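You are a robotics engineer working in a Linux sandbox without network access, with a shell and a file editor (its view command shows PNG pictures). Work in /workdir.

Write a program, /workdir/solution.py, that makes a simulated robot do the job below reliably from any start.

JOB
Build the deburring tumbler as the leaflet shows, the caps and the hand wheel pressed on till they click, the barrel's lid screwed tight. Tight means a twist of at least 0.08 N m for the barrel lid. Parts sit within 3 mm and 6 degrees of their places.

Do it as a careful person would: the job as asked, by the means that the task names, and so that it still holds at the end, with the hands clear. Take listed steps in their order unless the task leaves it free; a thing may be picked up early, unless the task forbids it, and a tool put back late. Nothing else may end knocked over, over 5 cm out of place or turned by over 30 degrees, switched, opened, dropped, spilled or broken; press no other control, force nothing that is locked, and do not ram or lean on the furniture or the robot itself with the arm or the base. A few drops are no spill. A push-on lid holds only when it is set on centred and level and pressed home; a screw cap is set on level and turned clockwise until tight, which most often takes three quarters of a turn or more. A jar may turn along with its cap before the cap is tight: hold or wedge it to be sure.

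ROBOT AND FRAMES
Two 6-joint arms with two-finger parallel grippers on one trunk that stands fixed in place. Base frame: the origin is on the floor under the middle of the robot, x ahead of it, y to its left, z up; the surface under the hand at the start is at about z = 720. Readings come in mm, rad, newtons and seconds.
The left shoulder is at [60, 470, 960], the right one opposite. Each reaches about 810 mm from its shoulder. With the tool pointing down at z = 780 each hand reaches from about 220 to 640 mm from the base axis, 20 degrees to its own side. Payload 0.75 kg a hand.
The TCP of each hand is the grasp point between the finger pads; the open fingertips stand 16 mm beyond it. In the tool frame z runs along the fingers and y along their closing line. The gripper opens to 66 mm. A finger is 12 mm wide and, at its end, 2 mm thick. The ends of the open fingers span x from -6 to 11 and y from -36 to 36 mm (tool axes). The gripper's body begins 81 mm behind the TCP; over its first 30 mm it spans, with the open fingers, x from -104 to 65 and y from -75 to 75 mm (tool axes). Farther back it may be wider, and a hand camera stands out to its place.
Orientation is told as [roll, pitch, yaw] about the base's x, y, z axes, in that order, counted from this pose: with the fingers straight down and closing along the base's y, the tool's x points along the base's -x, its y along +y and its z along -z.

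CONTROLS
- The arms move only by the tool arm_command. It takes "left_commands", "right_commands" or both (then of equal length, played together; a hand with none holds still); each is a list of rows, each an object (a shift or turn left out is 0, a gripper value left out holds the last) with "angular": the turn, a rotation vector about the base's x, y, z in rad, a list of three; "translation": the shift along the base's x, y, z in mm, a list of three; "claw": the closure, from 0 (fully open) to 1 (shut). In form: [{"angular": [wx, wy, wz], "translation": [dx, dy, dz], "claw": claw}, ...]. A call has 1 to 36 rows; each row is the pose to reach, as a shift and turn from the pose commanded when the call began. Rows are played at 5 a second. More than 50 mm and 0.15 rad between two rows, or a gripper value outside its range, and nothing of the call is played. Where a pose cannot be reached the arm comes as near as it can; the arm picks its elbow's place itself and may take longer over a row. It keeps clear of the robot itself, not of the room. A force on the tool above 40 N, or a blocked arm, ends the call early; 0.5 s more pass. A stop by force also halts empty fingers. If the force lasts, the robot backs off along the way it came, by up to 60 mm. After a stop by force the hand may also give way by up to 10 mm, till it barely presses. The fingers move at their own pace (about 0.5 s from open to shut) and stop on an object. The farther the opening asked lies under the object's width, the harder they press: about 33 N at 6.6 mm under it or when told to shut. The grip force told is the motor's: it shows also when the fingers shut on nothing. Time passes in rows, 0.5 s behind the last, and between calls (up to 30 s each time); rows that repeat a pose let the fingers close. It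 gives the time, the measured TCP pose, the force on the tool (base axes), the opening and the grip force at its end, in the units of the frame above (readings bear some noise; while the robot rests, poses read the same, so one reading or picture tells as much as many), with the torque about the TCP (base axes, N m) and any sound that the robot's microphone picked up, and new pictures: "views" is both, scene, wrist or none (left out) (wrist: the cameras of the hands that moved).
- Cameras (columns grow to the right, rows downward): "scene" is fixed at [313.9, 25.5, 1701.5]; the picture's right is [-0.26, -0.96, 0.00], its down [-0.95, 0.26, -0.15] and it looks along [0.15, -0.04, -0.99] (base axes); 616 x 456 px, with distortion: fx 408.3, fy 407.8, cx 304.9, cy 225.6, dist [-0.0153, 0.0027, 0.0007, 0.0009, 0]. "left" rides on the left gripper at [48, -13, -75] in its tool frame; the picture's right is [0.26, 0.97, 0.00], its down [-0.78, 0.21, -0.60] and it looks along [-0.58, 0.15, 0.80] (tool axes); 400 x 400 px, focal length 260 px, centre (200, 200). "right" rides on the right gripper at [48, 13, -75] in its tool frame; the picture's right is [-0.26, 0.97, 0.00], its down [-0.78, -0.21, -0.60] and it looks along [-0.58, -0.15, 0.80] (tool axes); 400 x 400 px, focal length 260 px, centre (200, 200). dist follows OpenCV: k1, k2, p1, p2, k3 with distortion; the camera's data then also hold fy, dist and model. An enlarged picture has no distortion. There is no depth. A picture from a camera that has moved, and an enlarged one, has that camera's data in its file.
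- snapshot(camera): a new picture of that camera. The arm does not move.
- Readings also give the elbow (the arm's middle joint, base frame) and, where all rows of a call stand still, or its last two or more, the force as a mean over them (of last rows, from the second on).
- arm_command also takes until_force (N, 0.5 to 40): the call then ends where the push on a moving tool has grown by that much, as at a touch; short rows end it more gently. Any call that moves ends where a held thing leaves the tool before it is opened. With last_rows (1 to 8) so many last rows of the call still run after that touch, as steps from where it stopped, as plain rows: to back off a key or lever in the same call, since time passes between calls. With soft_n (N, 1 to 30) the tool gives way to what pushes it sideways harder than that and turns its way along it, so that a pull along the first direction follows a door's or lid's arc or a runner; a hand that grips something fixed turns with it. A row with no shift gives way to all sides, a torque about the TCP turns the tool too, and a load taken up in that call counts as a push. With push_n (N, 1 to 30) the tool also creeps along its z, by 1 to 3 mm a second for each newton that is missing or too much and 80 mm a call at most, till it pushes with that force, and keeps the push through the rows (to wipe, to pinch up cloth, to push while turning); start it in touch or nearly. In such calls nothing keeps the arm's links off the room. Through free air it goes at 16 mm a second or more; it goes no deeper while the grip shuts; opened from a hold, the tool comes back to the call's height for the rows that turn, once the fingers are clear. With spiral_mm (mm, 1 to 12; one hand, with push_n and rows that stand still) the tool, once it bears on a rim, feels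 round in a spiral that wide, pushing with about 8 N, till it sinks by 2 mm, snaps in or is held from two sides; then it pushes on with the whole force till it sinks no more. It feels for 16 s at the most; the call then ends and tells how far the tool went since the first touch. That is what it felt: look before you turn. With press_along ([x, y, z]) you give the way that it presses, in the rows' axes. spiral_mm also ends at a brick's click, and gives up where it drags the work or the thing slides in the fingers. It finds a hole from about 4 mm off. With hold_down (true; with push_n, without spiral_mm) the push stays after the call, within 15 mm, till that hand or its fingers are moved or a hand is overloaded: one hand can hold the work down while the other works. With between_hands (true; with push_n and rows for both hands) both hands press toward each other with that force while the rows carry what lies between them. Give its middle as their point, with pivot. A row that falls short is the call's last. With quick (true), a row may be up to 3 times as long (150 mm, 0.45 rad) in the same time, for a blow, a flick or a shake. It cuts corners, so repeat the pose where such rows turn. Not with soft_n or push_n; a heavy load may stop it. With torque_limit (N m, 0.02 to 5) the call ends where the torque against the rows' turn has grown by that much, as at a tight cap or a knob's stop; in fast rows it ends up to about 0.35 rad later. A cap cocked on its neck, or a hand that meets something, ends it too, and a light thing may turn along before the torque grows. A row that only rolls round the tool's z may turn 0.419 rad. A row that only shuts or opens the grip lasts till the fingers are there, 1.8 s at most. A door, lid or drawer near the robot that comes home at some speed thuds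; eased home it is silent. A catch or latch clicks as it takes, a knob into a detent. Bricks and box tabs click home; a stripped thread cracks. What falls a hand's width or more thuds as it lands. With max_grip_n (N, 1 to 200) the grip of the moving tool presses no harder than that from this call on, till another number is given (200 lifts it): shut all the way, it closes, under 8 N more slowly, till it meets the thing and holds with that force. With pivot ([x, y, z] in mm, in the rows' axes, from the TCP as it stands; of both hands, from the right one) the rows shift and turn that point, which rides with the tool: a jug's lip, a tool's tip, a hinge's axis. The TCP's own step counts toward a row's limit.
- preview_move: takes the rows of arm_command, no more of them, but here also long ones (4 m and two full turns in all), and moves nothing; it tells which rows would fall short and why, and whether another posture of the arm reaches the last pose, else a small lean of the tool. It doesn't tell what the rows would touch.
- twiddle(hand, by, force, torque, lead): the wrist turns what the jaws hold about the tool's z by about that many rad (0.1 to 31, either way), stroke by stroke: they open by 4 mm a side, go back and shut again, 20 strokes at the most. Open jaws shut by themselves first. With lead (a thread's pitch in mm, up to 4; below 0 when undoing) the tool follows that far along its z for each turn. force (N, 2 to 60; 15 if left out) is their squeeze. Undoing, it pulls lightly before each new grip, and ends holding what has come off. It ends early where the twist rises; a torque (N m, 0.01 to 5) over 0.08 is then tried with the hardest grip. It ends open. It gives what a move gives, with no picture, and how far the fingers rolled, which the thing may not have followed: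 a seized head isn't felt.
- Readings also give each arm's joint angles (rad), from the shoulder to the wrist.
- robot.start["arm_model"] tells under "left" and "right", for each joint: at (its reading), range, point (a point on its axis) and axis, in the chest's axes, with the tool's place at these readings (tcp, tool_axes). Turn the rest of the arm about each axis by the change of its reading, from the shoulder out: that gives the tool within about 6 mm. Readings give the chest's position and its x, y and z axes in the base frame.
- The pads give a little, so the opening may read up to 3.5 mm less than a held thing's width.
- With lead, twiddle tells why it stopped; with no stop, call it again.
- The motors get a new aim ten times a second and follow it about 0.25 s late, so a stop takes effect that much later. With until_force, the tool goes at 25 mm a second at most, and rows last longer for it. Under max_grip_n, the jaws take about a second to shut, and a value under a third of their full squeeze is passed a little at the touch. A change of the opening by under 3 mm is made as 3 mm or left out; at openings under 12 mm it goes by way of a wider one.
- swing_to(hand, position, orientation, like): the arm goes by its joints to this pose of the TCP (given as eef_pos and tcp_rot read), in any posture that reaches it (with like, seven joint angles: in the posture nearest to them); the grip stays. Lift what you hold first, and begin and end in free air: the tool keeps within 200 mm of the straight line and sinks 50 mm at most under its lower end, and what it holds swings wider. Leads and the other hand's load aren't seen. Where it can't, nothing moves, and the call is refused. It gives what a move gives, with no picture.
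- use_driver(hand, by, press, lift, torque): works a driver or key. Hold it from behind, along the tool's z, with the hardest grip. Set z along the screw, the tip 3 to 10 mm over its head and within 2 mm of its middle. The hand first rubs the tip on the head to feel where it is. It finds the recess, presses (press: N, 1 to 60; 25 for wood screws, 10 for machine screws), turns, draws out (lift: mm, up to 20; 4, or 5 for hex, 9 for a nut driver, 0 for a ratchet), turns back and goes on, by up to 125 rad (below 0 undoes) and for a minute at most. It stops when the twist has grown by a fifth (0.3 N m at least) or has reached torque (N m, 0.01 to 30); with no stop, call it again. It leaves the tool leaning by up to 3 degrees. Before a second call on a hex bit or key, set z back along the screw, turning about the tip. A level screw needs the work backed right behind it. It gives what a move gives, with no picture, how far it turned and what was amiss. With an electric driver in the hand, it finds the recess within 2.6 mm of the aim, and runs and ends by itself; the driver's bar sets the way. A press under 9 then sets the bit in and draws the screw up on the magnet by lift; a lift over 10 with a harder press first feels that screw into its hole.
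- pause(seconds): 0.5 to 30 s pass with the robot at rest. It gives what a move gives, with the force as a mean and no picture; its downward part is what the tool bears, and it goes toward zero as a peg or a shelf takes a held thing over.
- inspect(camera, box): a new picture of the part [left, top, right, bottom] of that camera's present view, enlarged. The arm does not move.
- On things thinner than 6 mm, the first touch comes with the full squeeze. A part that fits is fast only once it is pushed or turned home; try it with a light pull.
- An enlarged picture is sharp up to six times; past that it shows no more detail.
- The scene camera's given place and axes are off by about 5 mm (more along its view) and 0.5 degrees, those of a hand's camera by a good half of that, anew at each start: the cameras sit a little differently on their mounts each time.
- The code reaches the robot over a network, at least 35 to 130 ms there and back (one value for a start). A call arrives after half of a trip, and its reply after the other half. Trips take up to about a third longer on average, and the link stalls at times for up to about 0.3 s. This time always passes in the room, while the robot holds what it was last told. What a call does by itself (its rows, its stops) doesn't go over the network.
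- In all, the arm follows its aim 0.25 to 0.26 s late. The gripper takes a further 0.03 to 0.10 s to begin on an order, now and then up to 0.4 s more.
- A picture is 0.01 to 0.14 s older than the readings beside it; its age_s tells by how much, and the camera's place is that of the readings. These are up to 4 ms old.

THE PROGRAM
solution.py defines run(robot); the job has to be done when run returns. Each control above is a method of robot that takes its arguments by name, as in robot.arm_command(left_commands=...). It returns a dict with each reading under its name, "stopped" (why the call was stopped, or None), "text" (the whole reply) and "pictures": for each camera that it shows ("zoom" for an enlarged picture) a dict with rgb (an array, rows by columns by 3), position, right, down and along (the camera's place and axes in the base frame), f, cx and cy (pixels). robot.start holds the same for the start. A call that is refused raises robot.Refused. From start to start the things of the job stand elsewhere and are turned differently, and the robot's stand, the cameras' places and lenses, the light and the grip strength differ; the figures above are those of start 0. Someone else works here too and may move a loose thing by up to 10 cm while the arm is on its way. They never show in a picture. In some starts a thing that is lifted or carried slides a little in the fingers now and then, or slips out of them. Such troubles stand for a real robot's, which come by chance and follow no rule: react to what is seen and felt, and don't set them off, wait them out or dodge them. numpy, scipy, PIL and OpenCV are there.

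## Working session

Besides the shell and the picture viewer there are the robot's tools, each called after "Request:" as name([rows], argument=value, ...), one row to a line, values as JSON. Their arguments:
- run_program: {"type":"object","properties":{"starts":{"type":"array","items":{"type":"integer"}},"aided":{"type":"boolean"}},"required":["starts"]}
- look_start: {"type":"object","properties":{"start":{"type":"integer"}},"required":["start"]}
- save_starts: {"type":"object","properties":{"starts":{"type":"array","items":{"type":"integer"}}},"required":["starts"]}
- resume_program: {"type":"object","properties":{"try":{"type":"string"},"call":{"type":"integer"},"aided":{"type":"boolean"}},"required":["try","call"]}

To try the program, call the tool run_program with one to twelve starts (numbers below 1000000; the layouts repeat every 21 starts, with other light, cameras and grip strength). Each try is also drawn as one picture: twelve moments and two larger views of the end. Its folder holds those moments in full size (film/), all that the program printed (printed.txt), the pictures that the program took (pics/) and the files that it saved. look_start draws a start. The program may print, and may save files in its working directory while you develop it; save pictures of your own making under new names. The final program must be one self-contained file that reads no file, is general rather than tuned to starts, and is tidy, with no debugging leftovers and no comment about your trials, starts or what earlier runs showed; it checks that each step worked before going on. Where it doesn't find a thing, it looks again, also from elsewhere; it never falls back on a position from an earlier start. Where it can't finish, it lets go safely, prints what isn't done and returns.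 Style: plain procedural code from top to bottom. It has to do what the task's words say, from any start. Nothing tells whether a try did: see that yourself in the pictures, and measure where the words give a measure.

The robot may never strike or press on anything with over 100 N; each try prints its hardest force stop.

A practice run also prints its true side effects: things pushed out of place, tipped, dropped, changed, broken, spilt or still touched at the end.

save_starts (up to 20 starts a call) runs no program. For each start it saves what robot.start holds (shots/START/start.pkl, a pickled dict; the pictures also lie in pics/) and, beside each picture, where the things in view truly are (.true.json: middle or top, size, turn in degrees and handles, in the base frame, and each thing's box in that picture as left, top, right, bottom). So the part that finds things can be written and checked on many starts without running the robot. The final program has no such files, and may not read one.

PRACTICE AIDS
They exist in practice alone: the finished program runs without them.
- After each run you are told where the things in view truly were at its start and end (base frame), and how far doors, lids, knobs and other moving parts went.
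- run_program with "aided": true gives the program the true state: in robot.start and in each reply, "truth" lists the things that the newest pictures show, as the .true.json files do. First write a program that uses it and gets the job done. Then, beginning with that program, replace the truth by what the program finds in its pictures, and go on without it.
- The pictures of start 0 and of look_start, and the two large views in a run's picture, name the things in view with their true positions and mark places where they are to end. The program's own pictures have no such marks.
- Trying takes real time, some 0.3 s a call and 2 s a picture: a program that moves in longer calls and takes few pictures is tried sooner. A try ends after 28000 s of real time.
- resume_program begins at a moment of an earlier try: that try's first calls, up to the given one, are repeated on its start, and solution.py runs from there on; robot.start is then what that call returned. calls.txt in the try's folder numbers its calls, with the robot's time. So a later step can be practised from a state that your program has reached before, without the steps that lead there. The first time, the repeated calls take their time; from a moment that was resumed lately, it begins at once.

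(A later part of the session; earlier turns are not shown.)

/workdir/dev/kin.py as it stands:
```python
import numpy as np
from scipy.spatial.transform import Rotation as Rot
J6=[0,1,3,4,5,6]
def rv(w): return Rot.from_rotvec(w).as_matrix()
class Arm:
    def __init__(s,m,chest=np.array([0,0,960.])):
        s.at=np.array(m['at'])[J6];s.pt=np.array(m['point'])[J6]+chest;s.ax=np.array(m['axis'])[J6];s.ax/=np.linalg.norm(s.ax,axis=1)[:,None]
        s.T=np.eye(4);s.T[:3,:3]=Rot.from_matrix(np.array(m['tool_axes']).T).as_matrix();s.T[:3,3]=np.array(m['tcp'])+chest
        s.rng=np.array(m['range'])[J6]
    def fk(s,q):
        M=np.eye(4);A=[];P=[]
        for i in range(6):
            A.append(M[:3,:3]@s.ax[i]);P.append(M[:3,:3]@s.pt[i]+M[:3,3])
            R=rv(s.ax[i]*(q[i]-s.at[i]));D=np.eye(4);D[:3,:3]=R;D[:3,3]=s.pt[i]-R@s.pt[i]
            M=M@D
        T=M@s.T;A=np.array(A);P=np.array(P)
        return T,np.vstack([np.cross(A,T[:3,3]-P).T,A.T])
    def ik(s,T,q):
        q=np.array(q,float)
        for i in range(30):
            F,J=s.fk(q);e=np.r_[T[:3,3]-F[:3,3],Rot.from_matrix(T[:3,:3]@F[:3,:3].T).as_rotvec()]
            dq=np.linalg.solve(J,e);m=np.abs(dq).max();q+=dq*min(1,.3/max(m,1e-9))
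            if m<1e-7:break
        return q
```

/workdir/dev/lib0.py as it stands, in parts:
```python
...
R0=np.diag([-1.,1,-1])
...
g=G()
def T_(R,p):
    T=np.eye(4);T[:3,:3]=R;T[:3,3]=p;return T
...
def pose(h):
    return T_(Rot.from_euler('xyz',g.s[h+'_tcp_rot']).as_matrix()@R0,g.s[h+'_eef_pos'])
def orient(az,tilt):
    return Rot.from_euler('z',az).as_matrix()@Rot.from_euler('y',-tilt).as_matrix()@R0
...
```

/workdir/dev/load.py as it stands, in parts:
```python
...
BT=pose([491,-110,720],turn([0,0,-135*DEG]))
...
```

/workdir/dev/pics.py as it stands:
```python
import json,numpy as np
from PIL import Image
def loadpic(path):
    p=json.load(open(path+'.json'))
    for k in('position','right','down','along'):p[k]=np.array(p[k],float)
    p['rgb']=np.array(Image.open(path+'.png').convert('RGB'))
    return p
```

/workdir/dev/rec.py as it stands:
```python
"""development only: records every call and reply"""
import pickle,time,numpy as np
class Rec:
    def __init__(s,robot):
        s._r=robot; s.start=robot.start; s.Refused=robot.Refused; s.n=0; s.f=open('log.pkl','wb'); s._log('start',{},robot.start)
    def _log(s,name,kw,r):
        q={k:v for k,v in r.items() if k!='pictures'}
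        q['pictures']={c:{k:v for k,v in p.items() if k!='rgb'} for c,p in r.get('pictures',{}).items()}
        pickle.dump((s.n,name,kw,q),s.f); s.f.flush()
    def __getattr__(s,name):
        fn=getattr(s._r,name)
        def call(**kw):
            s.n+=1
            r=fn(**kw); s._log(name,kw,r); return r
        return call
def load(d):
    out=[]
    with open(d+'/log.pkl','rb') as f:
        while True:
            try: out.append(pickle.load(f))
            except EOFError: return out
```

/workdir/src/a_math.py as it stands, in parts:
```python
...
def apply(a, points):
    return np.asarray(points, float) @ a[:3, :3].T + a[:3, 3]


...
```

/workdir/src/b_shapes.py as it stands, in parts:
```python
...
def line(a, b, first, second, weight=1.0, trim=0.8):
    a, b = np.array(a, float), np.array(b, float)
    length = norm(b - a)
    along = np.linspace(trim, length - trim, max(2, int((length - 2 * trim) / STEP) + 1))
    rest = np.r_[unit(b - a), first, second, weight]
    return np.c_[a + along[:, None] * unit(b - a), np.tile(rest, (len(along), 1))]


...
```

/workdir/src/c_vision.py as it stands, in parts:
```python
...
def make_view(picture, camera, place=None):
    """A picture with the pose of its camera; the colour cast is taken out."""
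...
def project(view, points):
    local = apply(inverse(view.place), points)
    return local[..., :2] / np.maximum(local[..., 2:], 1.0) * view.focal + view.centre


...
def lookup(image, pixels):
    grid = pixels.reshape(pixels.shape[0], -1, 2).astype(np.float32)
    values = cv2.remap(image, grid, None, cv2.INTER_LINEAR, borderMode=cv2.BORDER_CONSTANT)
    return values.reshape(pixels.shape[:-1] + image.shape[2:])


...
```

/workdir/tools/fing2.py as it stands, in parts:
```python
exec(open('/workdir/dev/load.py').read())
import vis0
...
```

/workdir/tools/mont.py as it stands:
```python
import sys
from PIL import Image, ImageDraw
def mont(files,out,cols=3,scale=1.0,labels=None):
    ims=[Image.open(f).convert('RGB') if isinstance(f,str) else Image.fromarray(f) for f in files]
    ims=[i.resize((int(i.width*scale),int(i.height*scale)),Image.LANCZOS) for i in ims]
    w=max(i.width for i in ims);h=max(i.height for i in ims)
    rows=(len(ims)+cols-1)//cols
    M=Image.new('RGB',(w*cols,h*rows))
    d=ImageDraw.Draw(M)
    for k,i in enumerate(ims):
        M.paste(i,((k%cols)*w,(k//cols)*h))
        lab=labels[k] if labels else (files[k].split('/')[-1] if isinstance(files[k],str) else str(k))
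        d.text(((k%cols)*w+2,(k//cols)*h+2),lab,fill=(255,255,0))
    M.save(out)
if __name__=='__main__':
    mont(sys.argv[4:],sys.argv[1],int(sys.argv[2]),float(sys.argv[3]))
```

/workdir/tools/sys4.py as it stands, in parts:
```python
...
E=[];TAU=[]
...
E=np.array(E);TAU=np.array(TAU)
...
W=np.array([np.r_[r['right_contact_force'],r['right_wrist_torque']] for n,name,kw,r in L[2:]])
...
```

```bash
cd /workdir; cat >> tools/sys4.py <<'E'
print('=====')
np.set_printoptions(precision=2)
for i in list(range(80,100))+list(range(157,185)):
    print(i,(E[i]*1000).round(1),TAU[i].round(2),W[i,:3])
E
python3 tools/sys4.py | sed -n '/=====/,$p'
```

```text
=====
80 [ -1.7 -16.9 -11.4   2.4   5.4  -3.7] [-0.44 -0.57 -1.93 -0.08 -1.24 -0.  ] [ 5.5  3.5 -0.4]
81 [ -1.6 -16.7  -9.8   2.4   5.6  -3.5] [-0.1  -1.01 -2.36  0.03 -1.26  0.02] [5.9 4.7 0.6]
82 [ -0.9 -17.3 -10.4   0.2   3.7  -1.6] [-0.04  0.05  0.22  0.1  -0.01  0.03] [-0.9 -0.8 -0.3]
83 [ -1.8 -16.8  -8.9   2.8   3.9  -4. ] [-0.26  0.88  0.64  0.02  0.04  0.04] [-0.4 -0.9 -1.8]
84 [ -1.7 -16.6  -7.3   2.8   4.   -3.8] [-0.53  0.18 -0.54 -0.06 -0.55  0.04] [ 2.4  0.8 -1.1]
85 [ -1.2 -18.   -6.6   0.6   1.6  -2.1] [-0.07 -0.84 -2.07  0.06 -1.11  0.06] [5.2 4.3 0.4]
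86 [ -1.  -17.5  -7.5   0.5   5.   -1.8] [ 0.05 -1.18 -2.36  0.13 -1.22  0.07] [5.3 4.7 0.9]
87 [ -0.9 -17.5  -5.8   1.   -1.8  -2. ] [-0.23  0.1  -0.05  0.01 -0.12  0.03] [ 0.5 -0.1 -0.4]
88 [ -0.9 -17.5  -3.8   1.   -1.8  -2. ] [ 0.04 -0.95 -2.02  0.13 -1.04  0.05] [4.7 4.1 0.7]
89 [ -1.2 -17.8  -7.3   1.2   2.   -2.3] [ 0.34 -1.04 -2.28  0.19 -1.18  0.05] [5.  5.1 0.7]
90 [ -1.3 -16.5 -15.7   1.2  10.2  -2.4] [ 0.25 -0.52 -2.36  0.14 -1.44  0.02] [ 6.2  5.8 -0.7]
91 [ -1.2 -17.5 -11.7   2.   -1.8  -2.8] [-0.11  1.48  1.82  0.05  0.66  0.03] [-3.2 -2.9 -2.2]
92 [ -1.4 -17.6  -9.2   2.1  -2.2  -3. ] [-0.73  1.07  1.54 -0.15  0.63  0.08] [-2.3 -3.5 -1.4]
93 [ -1.3 -17.7 -10.7   2.   -2.7  -2.8] [0.36 0.65 1.3  0.18 0.62 0.05] [-3.6 -2.  -0.6]
94 [ -1.6 -17.6  -9.8   0.7   1.4  -4.4] [-0.37 -0.26 -0.46 -0.08 -0.16  0.06] [1.5 0.5 0.4]
95 [ -0.5 -17.7 -11.6  -1.    1.2  -0.4] [-0.5   0.84  0.15 -0.03 -0.29  0.07] [ 1.3  0.  -2.1]
96 [ -0.4 -17.1 -10.4  -1.   -2.7  -0.4] [-0.17  0.87  2.16  0.01  1.15  0.03] [-5.2 -4.7 -0.4]
97 [ -1.  -17.7  -8.   -0.9  -6.5  -1. ] [-0.25  1.38  2.71 -0.06  1.38  0.02] [-5.9 -5.5 -1.1]
98 [ -1.7 -17.4 -10.1   3.5   0.7  -4.1] [-0.39  0.1   0.13 -0.03  0.23  0.03] [ 0.6 -0.4  0.3]
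99 [ -1.5 -17.5 -11.6   3.5   0.2  -4. ] [ 0.14  0.29  0.46  0.07  0.22 -0.  ] [-1.1 -0.6 -0.3]
157 [  0.6 -16.5 -12.3   6.4   9.2  -3.7] [-0.05 -1.18 -2.41 -0.09 -1.22 -0.05] [5.8 4.6 1. ]
158 [  1.7 -17.2 -14.8  -0.9   1.8  -0.4] [ 0.24  0.88  1.55 -0.02  0.71 -0.03] [-3.8 -2.6 -1. ]
159 [  1.6 -17.  -14.4  -0.7   1.3  -0.7] [-0.1   0.47  0.86 -0.1   0.36 -0.04] [-1.9 -1.9 -0.6]
160 [  1.7 -15.9 -16.3  -0.9   6.2  -0.4] [ 0.1   0.93  1.14 -0.02  0.42 -0.02] [-2.2 -1.6 -1.4]
161 [  1.7 -16.3 -15.4  -0.9   7.5  -0.4] [-0.22  0.89  1.31 -0.1   0.58  0.  ] [-2.4 -2.5 -1.1]
162 [  1.6 -16.1 -15.3   0.3   9.3  -1.2] [0.1  0.24 0.39 0.09 0.13 0.03] [-1.1 -0.6 -0.4]
163 [  1.3 -16.3 -14.9   0.8  11.2  -3.7] [-0.31  0.39  0.7  -0.06  0.29  0.01] [-1.3 -1.8 -0.5]
164 [  0.3 -17.5  -7.9   1.7  -1.5  -5.3] [-0.14  1.02  2.23  0.03  1.18  0.04] [-5.2 -4.6 -0.7]
165 [  0.3 -17.5  -7.9   1.7   0.5  -5.3] [-0.    0.35  0.46  0.13  0.27  0.08] [-0.8 -0.5 -0.3]
166 [  0.3 -18.   -7.1   1.7   2.1  -5.4] [-0.38  0.46  0.55 -0.03  0.28  0.03] [-0.4 -1.2 -0.5]
167 [  0.1 -17.7  -7.5   1.7   4.3  -5.5] [ 0.28 -1.13 -1.81  0.19 -0.84  0.02] [3.5 3.6 1.3]
168 [  0.4 -17.9  -7.7   2.1   0.6  -5.5] [ 0.07 -0.06  1.41  0.09  0.96 -0.02] [-4.8 -3.9  1.1]
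169 [  0.5 -17.7  -7.6   1.7   2.3  -3.2] [-0.36 -0.54 -1.03 -0.02 -0.56  0.02] [2.7 1.4 0.4]
170 [  0.5 -17.9  -7.7   1.7   4.6  -3.2] [ 0.14 -0.25 -0.94  0.14 -0.6   0.03] [ 2.3  2.3 -0.2]
171 [  0.4 -17.6  -8.1   1.7   2.8  -3.3] [-0.05 -0.5  -0.71  0.07 -0.33  0.03] [1.4 1.1 0.6]
172 [  0.4 -17.6  -8.1   1.7   0.8  -3.3] [-0.04  0.46  1.29  0.05  0.73  0.03] [-3.3 -2.8 -0.1]
173 [  0.4 -17.6  -8.1   1.7  -1.2  -3.3] [-0.3   0.56  1.23 -0.04  0.56  0.02] [-2.8 -3.  -0.6]
174 [  0.4 -17.5  -8.1   1.7  -3.4  -3.3] [0.14 0.62 1.24 0.1  0.56 0.02] [-3.2 -2.3 -0.7]
175 [  0.3 -17.9  -7.7   3.5   3.6  -4.3] [-0.26 -0.71 -1.55  0.05 -0.78  0.07] [4.1 2.9 0.6]
176 [  0.3 -17.9  -7.7   3.5   1.6  -4.3] [ 0.02 -0.59 -1.4   0.1  -0.73  0.03] [3.5 3.  0.4]
177 [ -0.3 -17.9  -7.9   3.6  -0.   -4.9] [-0.21  0.44  0.98 -0.04  0.56 -0.  ] [-2.  -2.2 -0.2]
178 [ -0.2 -18.   -7.4   3.5  -2.5  -4.8] [-0.13 -0.04  0.67  0.02  0.52  0.04] [-2.  -1.9  0.7]
179 [ -0.1 -17.1  -8.9   3.4  -1.9  -4.7] [0.13 1.31 2.68 0.06 1.41 0.  ] [-6.4 -5.  -1. ]
180 [ -0.8 -17.5  -5.9   2.7  -6.4  -7. ] [-0.21 -0.03  1.14 -0.18  0.92 -0.03] [-3.2 -3.2  1.2]
181 [  0.5 -17.3  -7.2  -0.1   5.5  -2.1] [-0.26 -1.12 -2.1  -0.   -1.03  0.04] [5.1 3.7 1.1]
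182 [ -0.2 -17.4  -7.4   2.4   3.9  -4.3] [-0.06 -0.34 -0.7   0.09 -0.35  0.06] [1.7 1.4 0.3]
183 [ -0.3 -18.1  -5.8   2.6  -1.   -4.4] [-0.23  0.8   1.54  0.01  0.74  0.04] [-3.4 -3.3 -0.8]
184 [ -0.3 -18.4  -4.9   2.6  -3.6  -4.4] [-0.16  1.07  1.81  0.03  0.85  0.03] [-3.8 -3.5 -1.2]
```

```bash
cd /workdir; cat > tools/sys5.py <<'E'
import sys;sys.path.insert(0,'/workdir/dev')
from lib0 import *
from kin import *
import rec,pickle
np.set_printoptions(linewidth=220,suppress=True,precision=2)
L=rec.load('runs/007_start4')
arm=Arm(L[0][3]['arm_model']['right'])
C=T_(orient(.75,.2),[480,-120,850])
for i,(n,name,kw,r) in enumerate(L[2:]):
    g.s=r
    q=arm.ik(pose('right'),np.array(r['right_joint angles'])[J6])
    if name=='arm_command':
        row=kw['right_commands'][-1]
        C=T_(rv(row['angular'])@C[:3,:3],C[:3,3]+row['translation'])
    if 156<=i<190 or 196<=i<215:
        print(i,C[:3,3],(Rot.from_matrix(C[:3,:3]@R0).as_euler('xyz')*1000).round(1),r['right_eef_pos'],r['right_tcp_rot'],r['right_contact_force'],r['right_wrist_torque'],r['clock'])
print(L[170][3]['text'][-600:])
E
python3 tools/sys5.py
```

```text
156 [ 480. -120.  850.] [  -0. -200.  750.] [477.7, -123.9, 837.6] [-0.004, -0.178, 0.749] [4.1, 3.6, -0.3] [-0.19, 0.15, 0.03] 123.0
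157 [ 479.7  -120.25  849.92] [   0.1 -198.   750. ] [477.5, -123.9, 837.4] [-0.004, -0.178, 0.749] [5.8, 4.6, 1.0] [-0.22, 0.17, 0.04] 123.7
158 [ 479.39 -120.49  849.84] [   0.3 -196.   750. ] [475.0, -125.1, 836.0] [0.003, -0.166, 0.747] [-3.8, -2.6, -1.0] [0.08, -0.23, 0.01] 124.5
159 [ 479.09 -120.74  849.77] [   0.4 -194.   750. ] [474.7, -125.3, 836.1] [0.003, -0.164, 0.747] [-1.9, -1.9, -0.6] [0.08, -0.17, 0.03] 125.2
160 [ 478.78 -120.99  849.69] [   0.5 -192.   750. ] [474.8, -125.3, 836.2] [0.003, -0.166, 0.747] [-2.2, -1.6, -1.4] [0.07, -0.15, 0.01] 126.0
161 [ 478.48 -121.24  849.61] [   0.7 -190.   750. ] [474.9, -125.2, 836.3] [0.003, -0.166, 0.747] [-2.4, -2.5, -1.1] [0.06, -0.12, -0.01] 126.7
162 [ 478.17 -121.48  849.54] [   0.8 -188.   750. ] [475.0, -125.3, 836.4] [0.002, -0.166, 0.747] [-1.1, -0.6, -0.4] [0.11, -0.07, -0.03] 127.5
163 [ 477.87 -121.73  849.47] [   0.9 -186.   750. ] [475.0, -125.2, 836.4] [0.002, -0.166, 0.745] [-1.3, -1.8, -0.5] [0.12, -0.09, -0.01] 128.2
164 [ 477.57 -121.98  849.39] [   1.1 -184.   750. ] [474.1, -125.4, 837.4] [0.002, -0.157, 0.745] [-5.2, -4.6, -0.7] [0.19, -0.11, -0.03] 129.0
165 [ 477.26 -122.23  849.32] [   1.2 -182.   750. ] [474.1, -125.4, 837.4] [0.002, -0.157, 0.745] [-0.8, -0.5, -0.3] [0.02, 0.11, -0.07] 129.8
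166 [ 476.96 -122.47  849.25] [   1.3 -180.   750. ] [474.2, -125.3, 837.4] [0.002, -0.157, 0.745] [-0.4, -1.2, -0.5] [0.03, 0.1, -0.02] 130.5
167 [ 476.65 -122.72  849.18] [   1.5 -178.   750. ] [474.1, -125.3, 837.4] [0.002, -0.157, 0.745] [3.5, 3.6, 1.3] [-0.04, 0.2, 0.0] 131.3
168 [ 476.35 -122.97  849.11] [   1.6 -176.1  750. ] [473.3, -126.2, 837.1] [0.002, -0.151, 0.745] [-4.8, -3.9, 1.1] [0.23, -0.11, 0.03] 132.0
169 [ 476.04 -123.22  849.04] [   1.7 -174.1  750. ] [473.3, -126.2, 837.2] [0.002, -0.151, 0.747] [2.7, 1.4, 0.4] [0.04, 0.09, -0.01] 132.8
170 [ 475.73 -123.47  848.97] [   1.9 -172.1  750. ] [473.3, -126.2, 837.1] [0.002, -0.151, 0.747] [2.3, 2.3, -0.2] [0.04, 0.08, -0.02] 133.5
171 [ 476.04 -123.22  849.04] [   1.7 -174.1  750. ] [473.2, -126.2, 837.1] [0.002, -0.151, 0.747] [1.4, 1.1, 0.6] [0.03, 0.08, -0.02] 134.3
172 [ 476.35 -122.97  849.11] [   1.6 -176.1  750. ] [473.2, -126.2, 837.1] [0.002, -0.151, 0.747] [-3.3, -2.8, -0.1] [0.13, -0.06, -0.02] 135.0
173 [ 476.65 -122.72  849.18] [   1.5 -178.   750. ] [473.2, -126.2, 837.1] [0.002, -0.151, 0.747] [-2.8, -3.0, -0.6] [0.2, -0.17, -0.02] 135.8
174 [ 476.96 -122.47  849.25] [   1.3 -180.   750. ] [473.2, -126.2, 837.2] [0.002, -0.151, 0.747] [-3.2, -2.3, -0.7] [0.2, -0.14, -0.01] 136.6
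175 [ 477.26 -122.23  849.32] [   1.2 -182.   750. ] [474.8, -125.2, 837.4] [0.0, -0.16, 0.747] [4.1, 2.9, 0.6] [-0.07, 0.24, -0.05] 137.3
176 [ 477.57 -121.98  849.39] [   1.1 -184.   750. ] [474.8, -125.2, 837.4] [0.0, -0.16, 0.747] [3.5, 3.0, 0.4] [-0.06, 0.2, -0.02] 138.1
177 [ 477.87 -121.73  849.47] [   0.9 -186.   750. ] [474.6, -125.0, 837.3] [0.0, -0.16, 0.747] [-2.0, -2.2, -0.2] [0.05, 0.01, 0.01] 138.8
178 [ 478.17 -121.48  849.54] [   0.8 -188.   750. ] [474.7, -125.0, 837.4] [0.0, -0.16, 0.747] [-2.0, -1.9, 0.7] [0.03, 0.03, -0.03] 139.6
179 [ 478.48 -121.24  849.61] [   0.7 -190.   750. ] [474.8, -124.9, 837.5] [0.0, -0.162, 0.747] [-6.4, -5.0, -1.0] [0.17, -0.15, 0.0] 140.4
180 [ 478.78 -120.99  849.69] [   0.5 -192.   750. ] [474.8, -124.3, 838.1] [0.001, -0.162, 0.745] [-3.2, -3.2, 1.2] [-0.13, -0.02, 0.01] 141.1
181 [ 479.09 -120.74  849.77] [   0.4 -194.   750. ] [476.8, -123.0, 838.3] [0.002, -0.175, 0.747] [5.1, 3.7, 1.1] [-0.12, 0.22, -0.03] 141.9
182 [ 479.39 -120.49  849.84] [   0.3 -196.   750. ] [476.8, -123.0, 838.2] [0.0, -0.175, 0.747] [1.7, 1.4, 0.3] [0.0, 0.12, -0.05] 142.6
183 [ 479.7  -120.25  849.92] [   0.1 -198.   750. ] [476.7, -123.1, 838.2] [0.0, -0.173, 0.747] [-3.4, -3.3, -0.8] [0.19, -0.12, -0.03] 143.4
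184 [ 480. -120.  850.] [  -0. -200.  750.] [476.8, -123.0, 838.3] [0.0, -0.173, 0.747] [-3.8, -3.5, -1.2] [0.19, -0.11, -0.02] 144.3
185 [ 480.3  -119.75  850.08] [  -0.1 -202.   750. ] [476.9, -123.0, 838.4] [0.0, -0.173, 0.747] [-2.7, -2.4, -1.3] [0.2, -0.13, -0.02] 145.0
186 [ 480.61 -119.51  850.16] [  -0.3 -204.   750. ] [476.9, -123.0, 838.4] [0.0, -0.175, 0.747] [-2.4, -2.0, -1.2] [0.18, -0.13, 0.0] 145.8
187 [ 480.91 -119.26  850.24] [  -0.4 -206.   750. ] [477.6, -122.6, 838.2] [-0.002, -0.18, 0.747] [2.3, 1.2, -1.3] [-0.02, 0.19, -0.01] 146.6
188 [ 481.21 -119.01  850.32] [  -0.5 -208.   750. ] [477.6, -122.6, 838.3] [-0.002, -0.18, 0.747] [1.7, 0.7, -0.9] [0.03, 0.08, -0.03] 147.3
189 [ 481.52 -118.77  850.41] [  -0.7 -210.   750. ] [477.6, -122.6, 838.3] [-0.002, -0.18, 0.747] [0.0, 1.0, 0.7] [0.03, 0.08, -0.01] 148.1
196 [ 480. -120.  850.] [   0.4 -200.   748. ] [476.9, -123.1, 837.9] [0.002, -0.176, 0.747] [-1.0, -0.3, -0.5] [0.16, -0.18, -0.03] 153.6
197 [ 480. -120.  850.] [   0.8 -200.   745.9] [476.7, -123.3, 837.9] [0.002, -0.175, 0.747] [-4.2, -3.9, -1.2] [0.2, -0.12, 0.01] 154.3
198 [ 480. -120.  850.] [   1.2 -200.   743.9] [476.7, -123.3, 838.0] [0.002, -0.175, 0.747] [-2.5, -1.6, -1.8] [0.11, -0.1, -0.02] 155.1
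199 [ 480. -120.  850.] [   1.6 -200.   741.8] [476.8, -123.3, 838.0] [0.002, -0.175, 0.747] [2.3, 1.4, 0.1] [0.04, 0.04, 0.01] 155.8
200 [ 480. -120.  850.] [   2.  -200.   739.8] [477.1, -123.8, 838.2] [0.0, -0.175, 0.738] [4.7, 3.4, -0.5] [-0.08, 0.22, -0.05] 156.6
201 [ 480. -120.  850.] [   2.4 -200.   737.8] [477.0, -123.8, 838.1] [0.0, -0.175, 0.738] [4.1, 3.0, -0.2] [-0.11, 0.21, -0.02] 157.4
202 [ 480. -120.  850.] [   2.8 -200.   735.7] [477.0, -123.8, 838.1] [0.0, -0.175, 0.738] [4.2, 3.3, 0.5] [-0.05, 0.23, -0.05] 158.1
203 [ 480. -120.  850.] [   3.2 -200.   733.7] [475.8, -124.4, 836.3] [0.002, -0.173, 0.736] [5.1, 4.0, -0.2] [-0.19, 0.09, 0.04] 158.9
204 [ 480. -120.  850.] [   3.6 -200.   731.6] [475.6, -124.2, 836.3] [0.004, -0.173, 0.735] [3.8, 4.8, -0.6] [-0.1, 0.03, 0.07] 159.6
205 [ 480. -120.  850.] [   4.  -200.   729.6] [475.6, -124.2, 836.3] [0.004, -0.173, 0.735] [4.9, 3.1, -0.3] [-0.14, 0.05, 0.04] 160.4
206 [ 480. -120.  850.] [   4.4 -200.   727.6] [475.5, -124.2, 836.3] [0.003, -0.173, 0.733] [1.6, 1.9, 0.4] [-0.15, 0.04, 0.07] 161.1
207 [ 480. -120.  850.] [   4.8 -199.9  725.5] [475.5, -124.2, 836.3] [0.003, -0.173, 0.733] [1.8, 2.7, 0.0] [-0.12, 0.0, 0.03] 161.9
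208 [ 480. -120.  850.] [   5.3 -199.9  723.5] [475.5, -124.3, 836.3] [0.003, -0.173, 0.733] [0.4, -0.4, -1.1] [-0.03, -0.04, 0.06] 162.6
209 [ 480. -120.  850.] [   5.7 -199.9  721.4] [475.4, -124.0, 836.4] [0.007, -0.173, 0.731] [-3.1, -3.8, -1.2] [0.07, -0.2, 0.06] 163.4
210 [ 480. -120.  850.] [   5.3 -199.9  723.5] [475.5, -124.0, 836.5] [0.007, -0.173, 0.731] [-2.3, -2.8, -0.9] [0.06, -0.17, 0.05] 164.2
211 [ 480. -120.  850.] [   4.8 -199.9  725.5] [475.5, -123.9, 836.6] [0.007, -0.173, 0.73] [0.1, 0.7, -0.8] [-0.05, -0.08, 0.09] 164.9
212 [ 480. -120.  850.] [   4.4 -200.   727.6] [475.5, -123.9, 836.6] [0.007, -0.173, 0.73] [1.0, 1.2, -1.0] [-0.01, -0.09, 0.07] 165.8
213 [ 480. -120.  850.] [   4.  -200.   729.6] [475.7, -124.1, 836.7] [0.005, -0.173, 0.731] [0.0, 0.4, -2.1] [0.13, -0.05, -0.04] 166.5
214 [ 480. -120.  850.] [   3.6 -200.   731.6] [475.7, -124.1, 836.7] [0.005, -0.173, 0.731] [-0.4, 0.7, -0.6] [0.18, -0.02, -0.06] 167.4
idth: 66.0
left_grip_force: 0.1
left_joint angles: [0.901, 0.131, 0.0, 2.082, -0.003, 0.447, 0.0]
left_elbow: [121.1, 393.0, 1250.0]
right_eef_pos: [473.3, -126.2, 837.1]
right_tcp_rot: [0.002, -0.151, 0.745]
right_contact_force: [-4.8, -3.9, 1.1]
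right_wrist_torque: [0.23, -0.11, 0.03]
right_grip_width: 66.0
right_grip_force: 0.1
right_joint angles: [0.689, 0.674, 0.0, 1.318, 0.012, 1.0, -0.063]
right_elbow: [239.9, -321.0, 1157.0]
right joints allow a turn about the tool's z of: [3.142, -2.967]
chest position: [-0.0, 0.1, 960.0]
chest axes: [[1.0, 0.0, 0.0], [0.0, 1.0, 0.0], [0.0, 0.0, 1.0]]
```

```bash
cd /workdir; cat tools/rect.py; cat tools/basefit.py; cat runs/004_start1/calls.txt | cut -c1-150 | head -8; cat runs/004_start1/pics/008_zoom.json; ls runs/004_start1 runs/004_start1/pics | head -30
```

```text
import sys;sys.path.insert(0,'dev')
from pics import *;import cv2
p=loadpic('runs/004_start1/pics/016_zoom');Image.fromarray(p['rgb']).save('v/a.png')
import glob
for d in('runs/004_start19',):
    print(sorted(glob.glob(d+'/pics/*zoom.png'))[-1])
import sys;sys.path[:0]=['dev','tools']
from vis0 import *;from pics import *;from mont import mont
np.set_printoptions(linewidth=200,suppress=True,precision=2)
B=pose([491,-110,720],turn([0,0,-135*DEG]))
def model(p):
    sx,sy,hx,hy,rx,ry=p[:6]
    E=[rect(0,0,88,56,20,Z,1,2,3),rect(0,0,rx,ry,20,Z,-1,2,5)]
    for a in(-1,1):
        for b in(-1,1):E.append(rect(a*sx,b*sy,hx,hy,20,Z,-1,1e9,3));E.append(rect(a*sx,b*sy,hx,hy,20,Z,-1,1e9,6))
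    return E
ims=[]
for f in['runs/004_start1/pics/016_zoom','runs/006_start0/pics/005_zoom','runs/006_start4/pics/005_zoom','runs/006_start10/pics/005_zoom']:
    v=view_of(loadpic(f));img=v['img']
    m=(img[...,2]>1.35*img[...,0])&(img[...,2]>25)
    n,lab,st,ce=cv2.connectedComponentsWithStats(m.astype(np.uint8));k=1+st[1:,4].argmax()
    ys,xs=np.nonzero(lab==k);h=cv2.convexHull(np.c_[xs,ys].astype(np.float32));M=cv2.moments(h)
    hh=cv2.convexHull(project(v,apply(B,box_pts([-88,-56,0],[88,56,20]))).astype(np.float32));M2=cv2.moments(hh)
    v['c']=v['c']+[M['m10']/M['m00']-M2['m10']/M2['m00'],M['m01']/M['m00']-M2['m01']/M2['m00']]
    T=B.copy()
    for R in(8,5,3,3):
        E=rect(0,0,88,56,20,Z,1,2,3)
        uv,n,ok=measure(v,apply(T,E[:,:3]),E[:,3:6]@T[:3,:3].T,R)
        r=least_squares(lambda d:np.r_[(((project(v,apply(nudged(T,d),E[:,:3]))-uv)*n).sum(1))*ok,d[3:5]*100],np.zeros(6),loss='cauchy',f_scale=.5)
        T=nudged(T,r.x)
    k=6
    g=np.stack(np.meshgrid(np.arange(-95,95,1/k),np.arange(62,-62,-1/k)),-1);P=np.dstack([g,np.full(g.shape[:2],20.)])
    im=(255*(sample(img,project(v,apply(T,P)))/255)**.7).astype(np.uint8)
    for x in range(-90,91,10): cv2.line(im,((x+95)*k,0),((x+95)*k,12),(255,255,0));cv2.line(im,((x+95)*k,62*k-3),((x+95)*k,62*k+3),(255,255,0))
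    ims.append(im)
    def edges(x0,x1,y0,y1,ax):
        sub=im[int((62-y1)*k):int((62-y0)*k),int((x0+95)*k):int((x1+95)*k)].astype(float)
        pr=sub.mean(0 if ax==0 else 1);g=np.linalg.norm(np.gradient(pr,axis=0),axis=1)
        pk=[i for i in range(1,len(g)-1) if g[i]>g[i-1] and g[i]>=g[i+1] and g[i]>1.3]
        return [(round(x0+i/k,1) if ax==0 else round(y1-i/k,1),int(g[i])) for i in pk]
    print(f,difference(T,B));print(' x',edges(-92,92,14,22,0));print(' y',edges(66,74,-60,60,1));print(' y',edges(-10,10,-60,60,1))
Image.fromarray(ims[2]).save('v/a.png')
1 2.2 s arm_command
2 2.2 s inspect
3 2.3 s inspect
4 2.3 s inspect
5 2.4 s inspect
6 2.4 s inspect
7 2.5 s inspect
8 2.5 s inspect
{"position": [142.7, -167.4, 1647.9], "right": [0.384, -0.9234, 0.0], "down": [-0.8441, -0.351, -0.4052], "along": [0.3742, 0.1556, -0.9142], "f": 3158.8, "cx": -255.0, "cy": 417.3, "age_s": 0.037}runs/004_start1:
calls.txt
film
film.png
pics
printed.txt
solution.py

runs/004_start1/pics:
000_left.json
000_left.png
000_right.json
000_right.png
000_scene.json
000_scene.png
001_scene.json
001_scene.png
002_zoom.json
002_zoom.png
003_zoom.json
003_zoom.png
004_zoom.json
004_zoom.png
005_zoom.json
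005_zoom.png
006_zoom.json
006_zoom.png
007_zoom.json
007_zoom.png
008_zoom.json
```

```bash
cd /workdir; cat > tools/rect2.py <<'E'
exec(open('/workdir/dev/load.py').read())
def rectify(v,T,xr,yr,k=8,gam=.7):
    g=np.stack(np.meshgrid(np.arange(*xr,1/k),np.arange(yr[1],yr[0],-1/k)),-1);P=np.dstack([g,np.zeros(g.shape[:2])])
    im=(255*(np.clip(lookup(v.image,project(v,apply(T,P))),0,255)/255)**gam).astype(np.uint8)
    for x in range(-200,201,5):
        u=int((x-xr[0])*k);cv2.line(im,(u,0),(u,12 if x%10==0 else 6),(0,255,255))
        if x%10==0:cv2.putText(im,str(x),(u-10,24),0,.4,(0,255,255))
        u=int((yr[1]-x)*k);cv2.line(im,(0,u),(12 if x%10==0 else 6,u),(0,255,255))
        if x%10==0:cv2.putText(im,str(x),(14,u+4),0,.4,(0,255,255))
    return im
if __name__=='__main__':
    v=make_view(loadpic('runs/004_start1/pics/008_zoom'),'scene')
    im=rectify(v,pose([645,-157,740],BT[:3,:3]),(-105,110),(-85,40))
    Image.fromarray(im).save('v/a.png')
E
python3 tools/rect2.py
```

```text
(no output)
```

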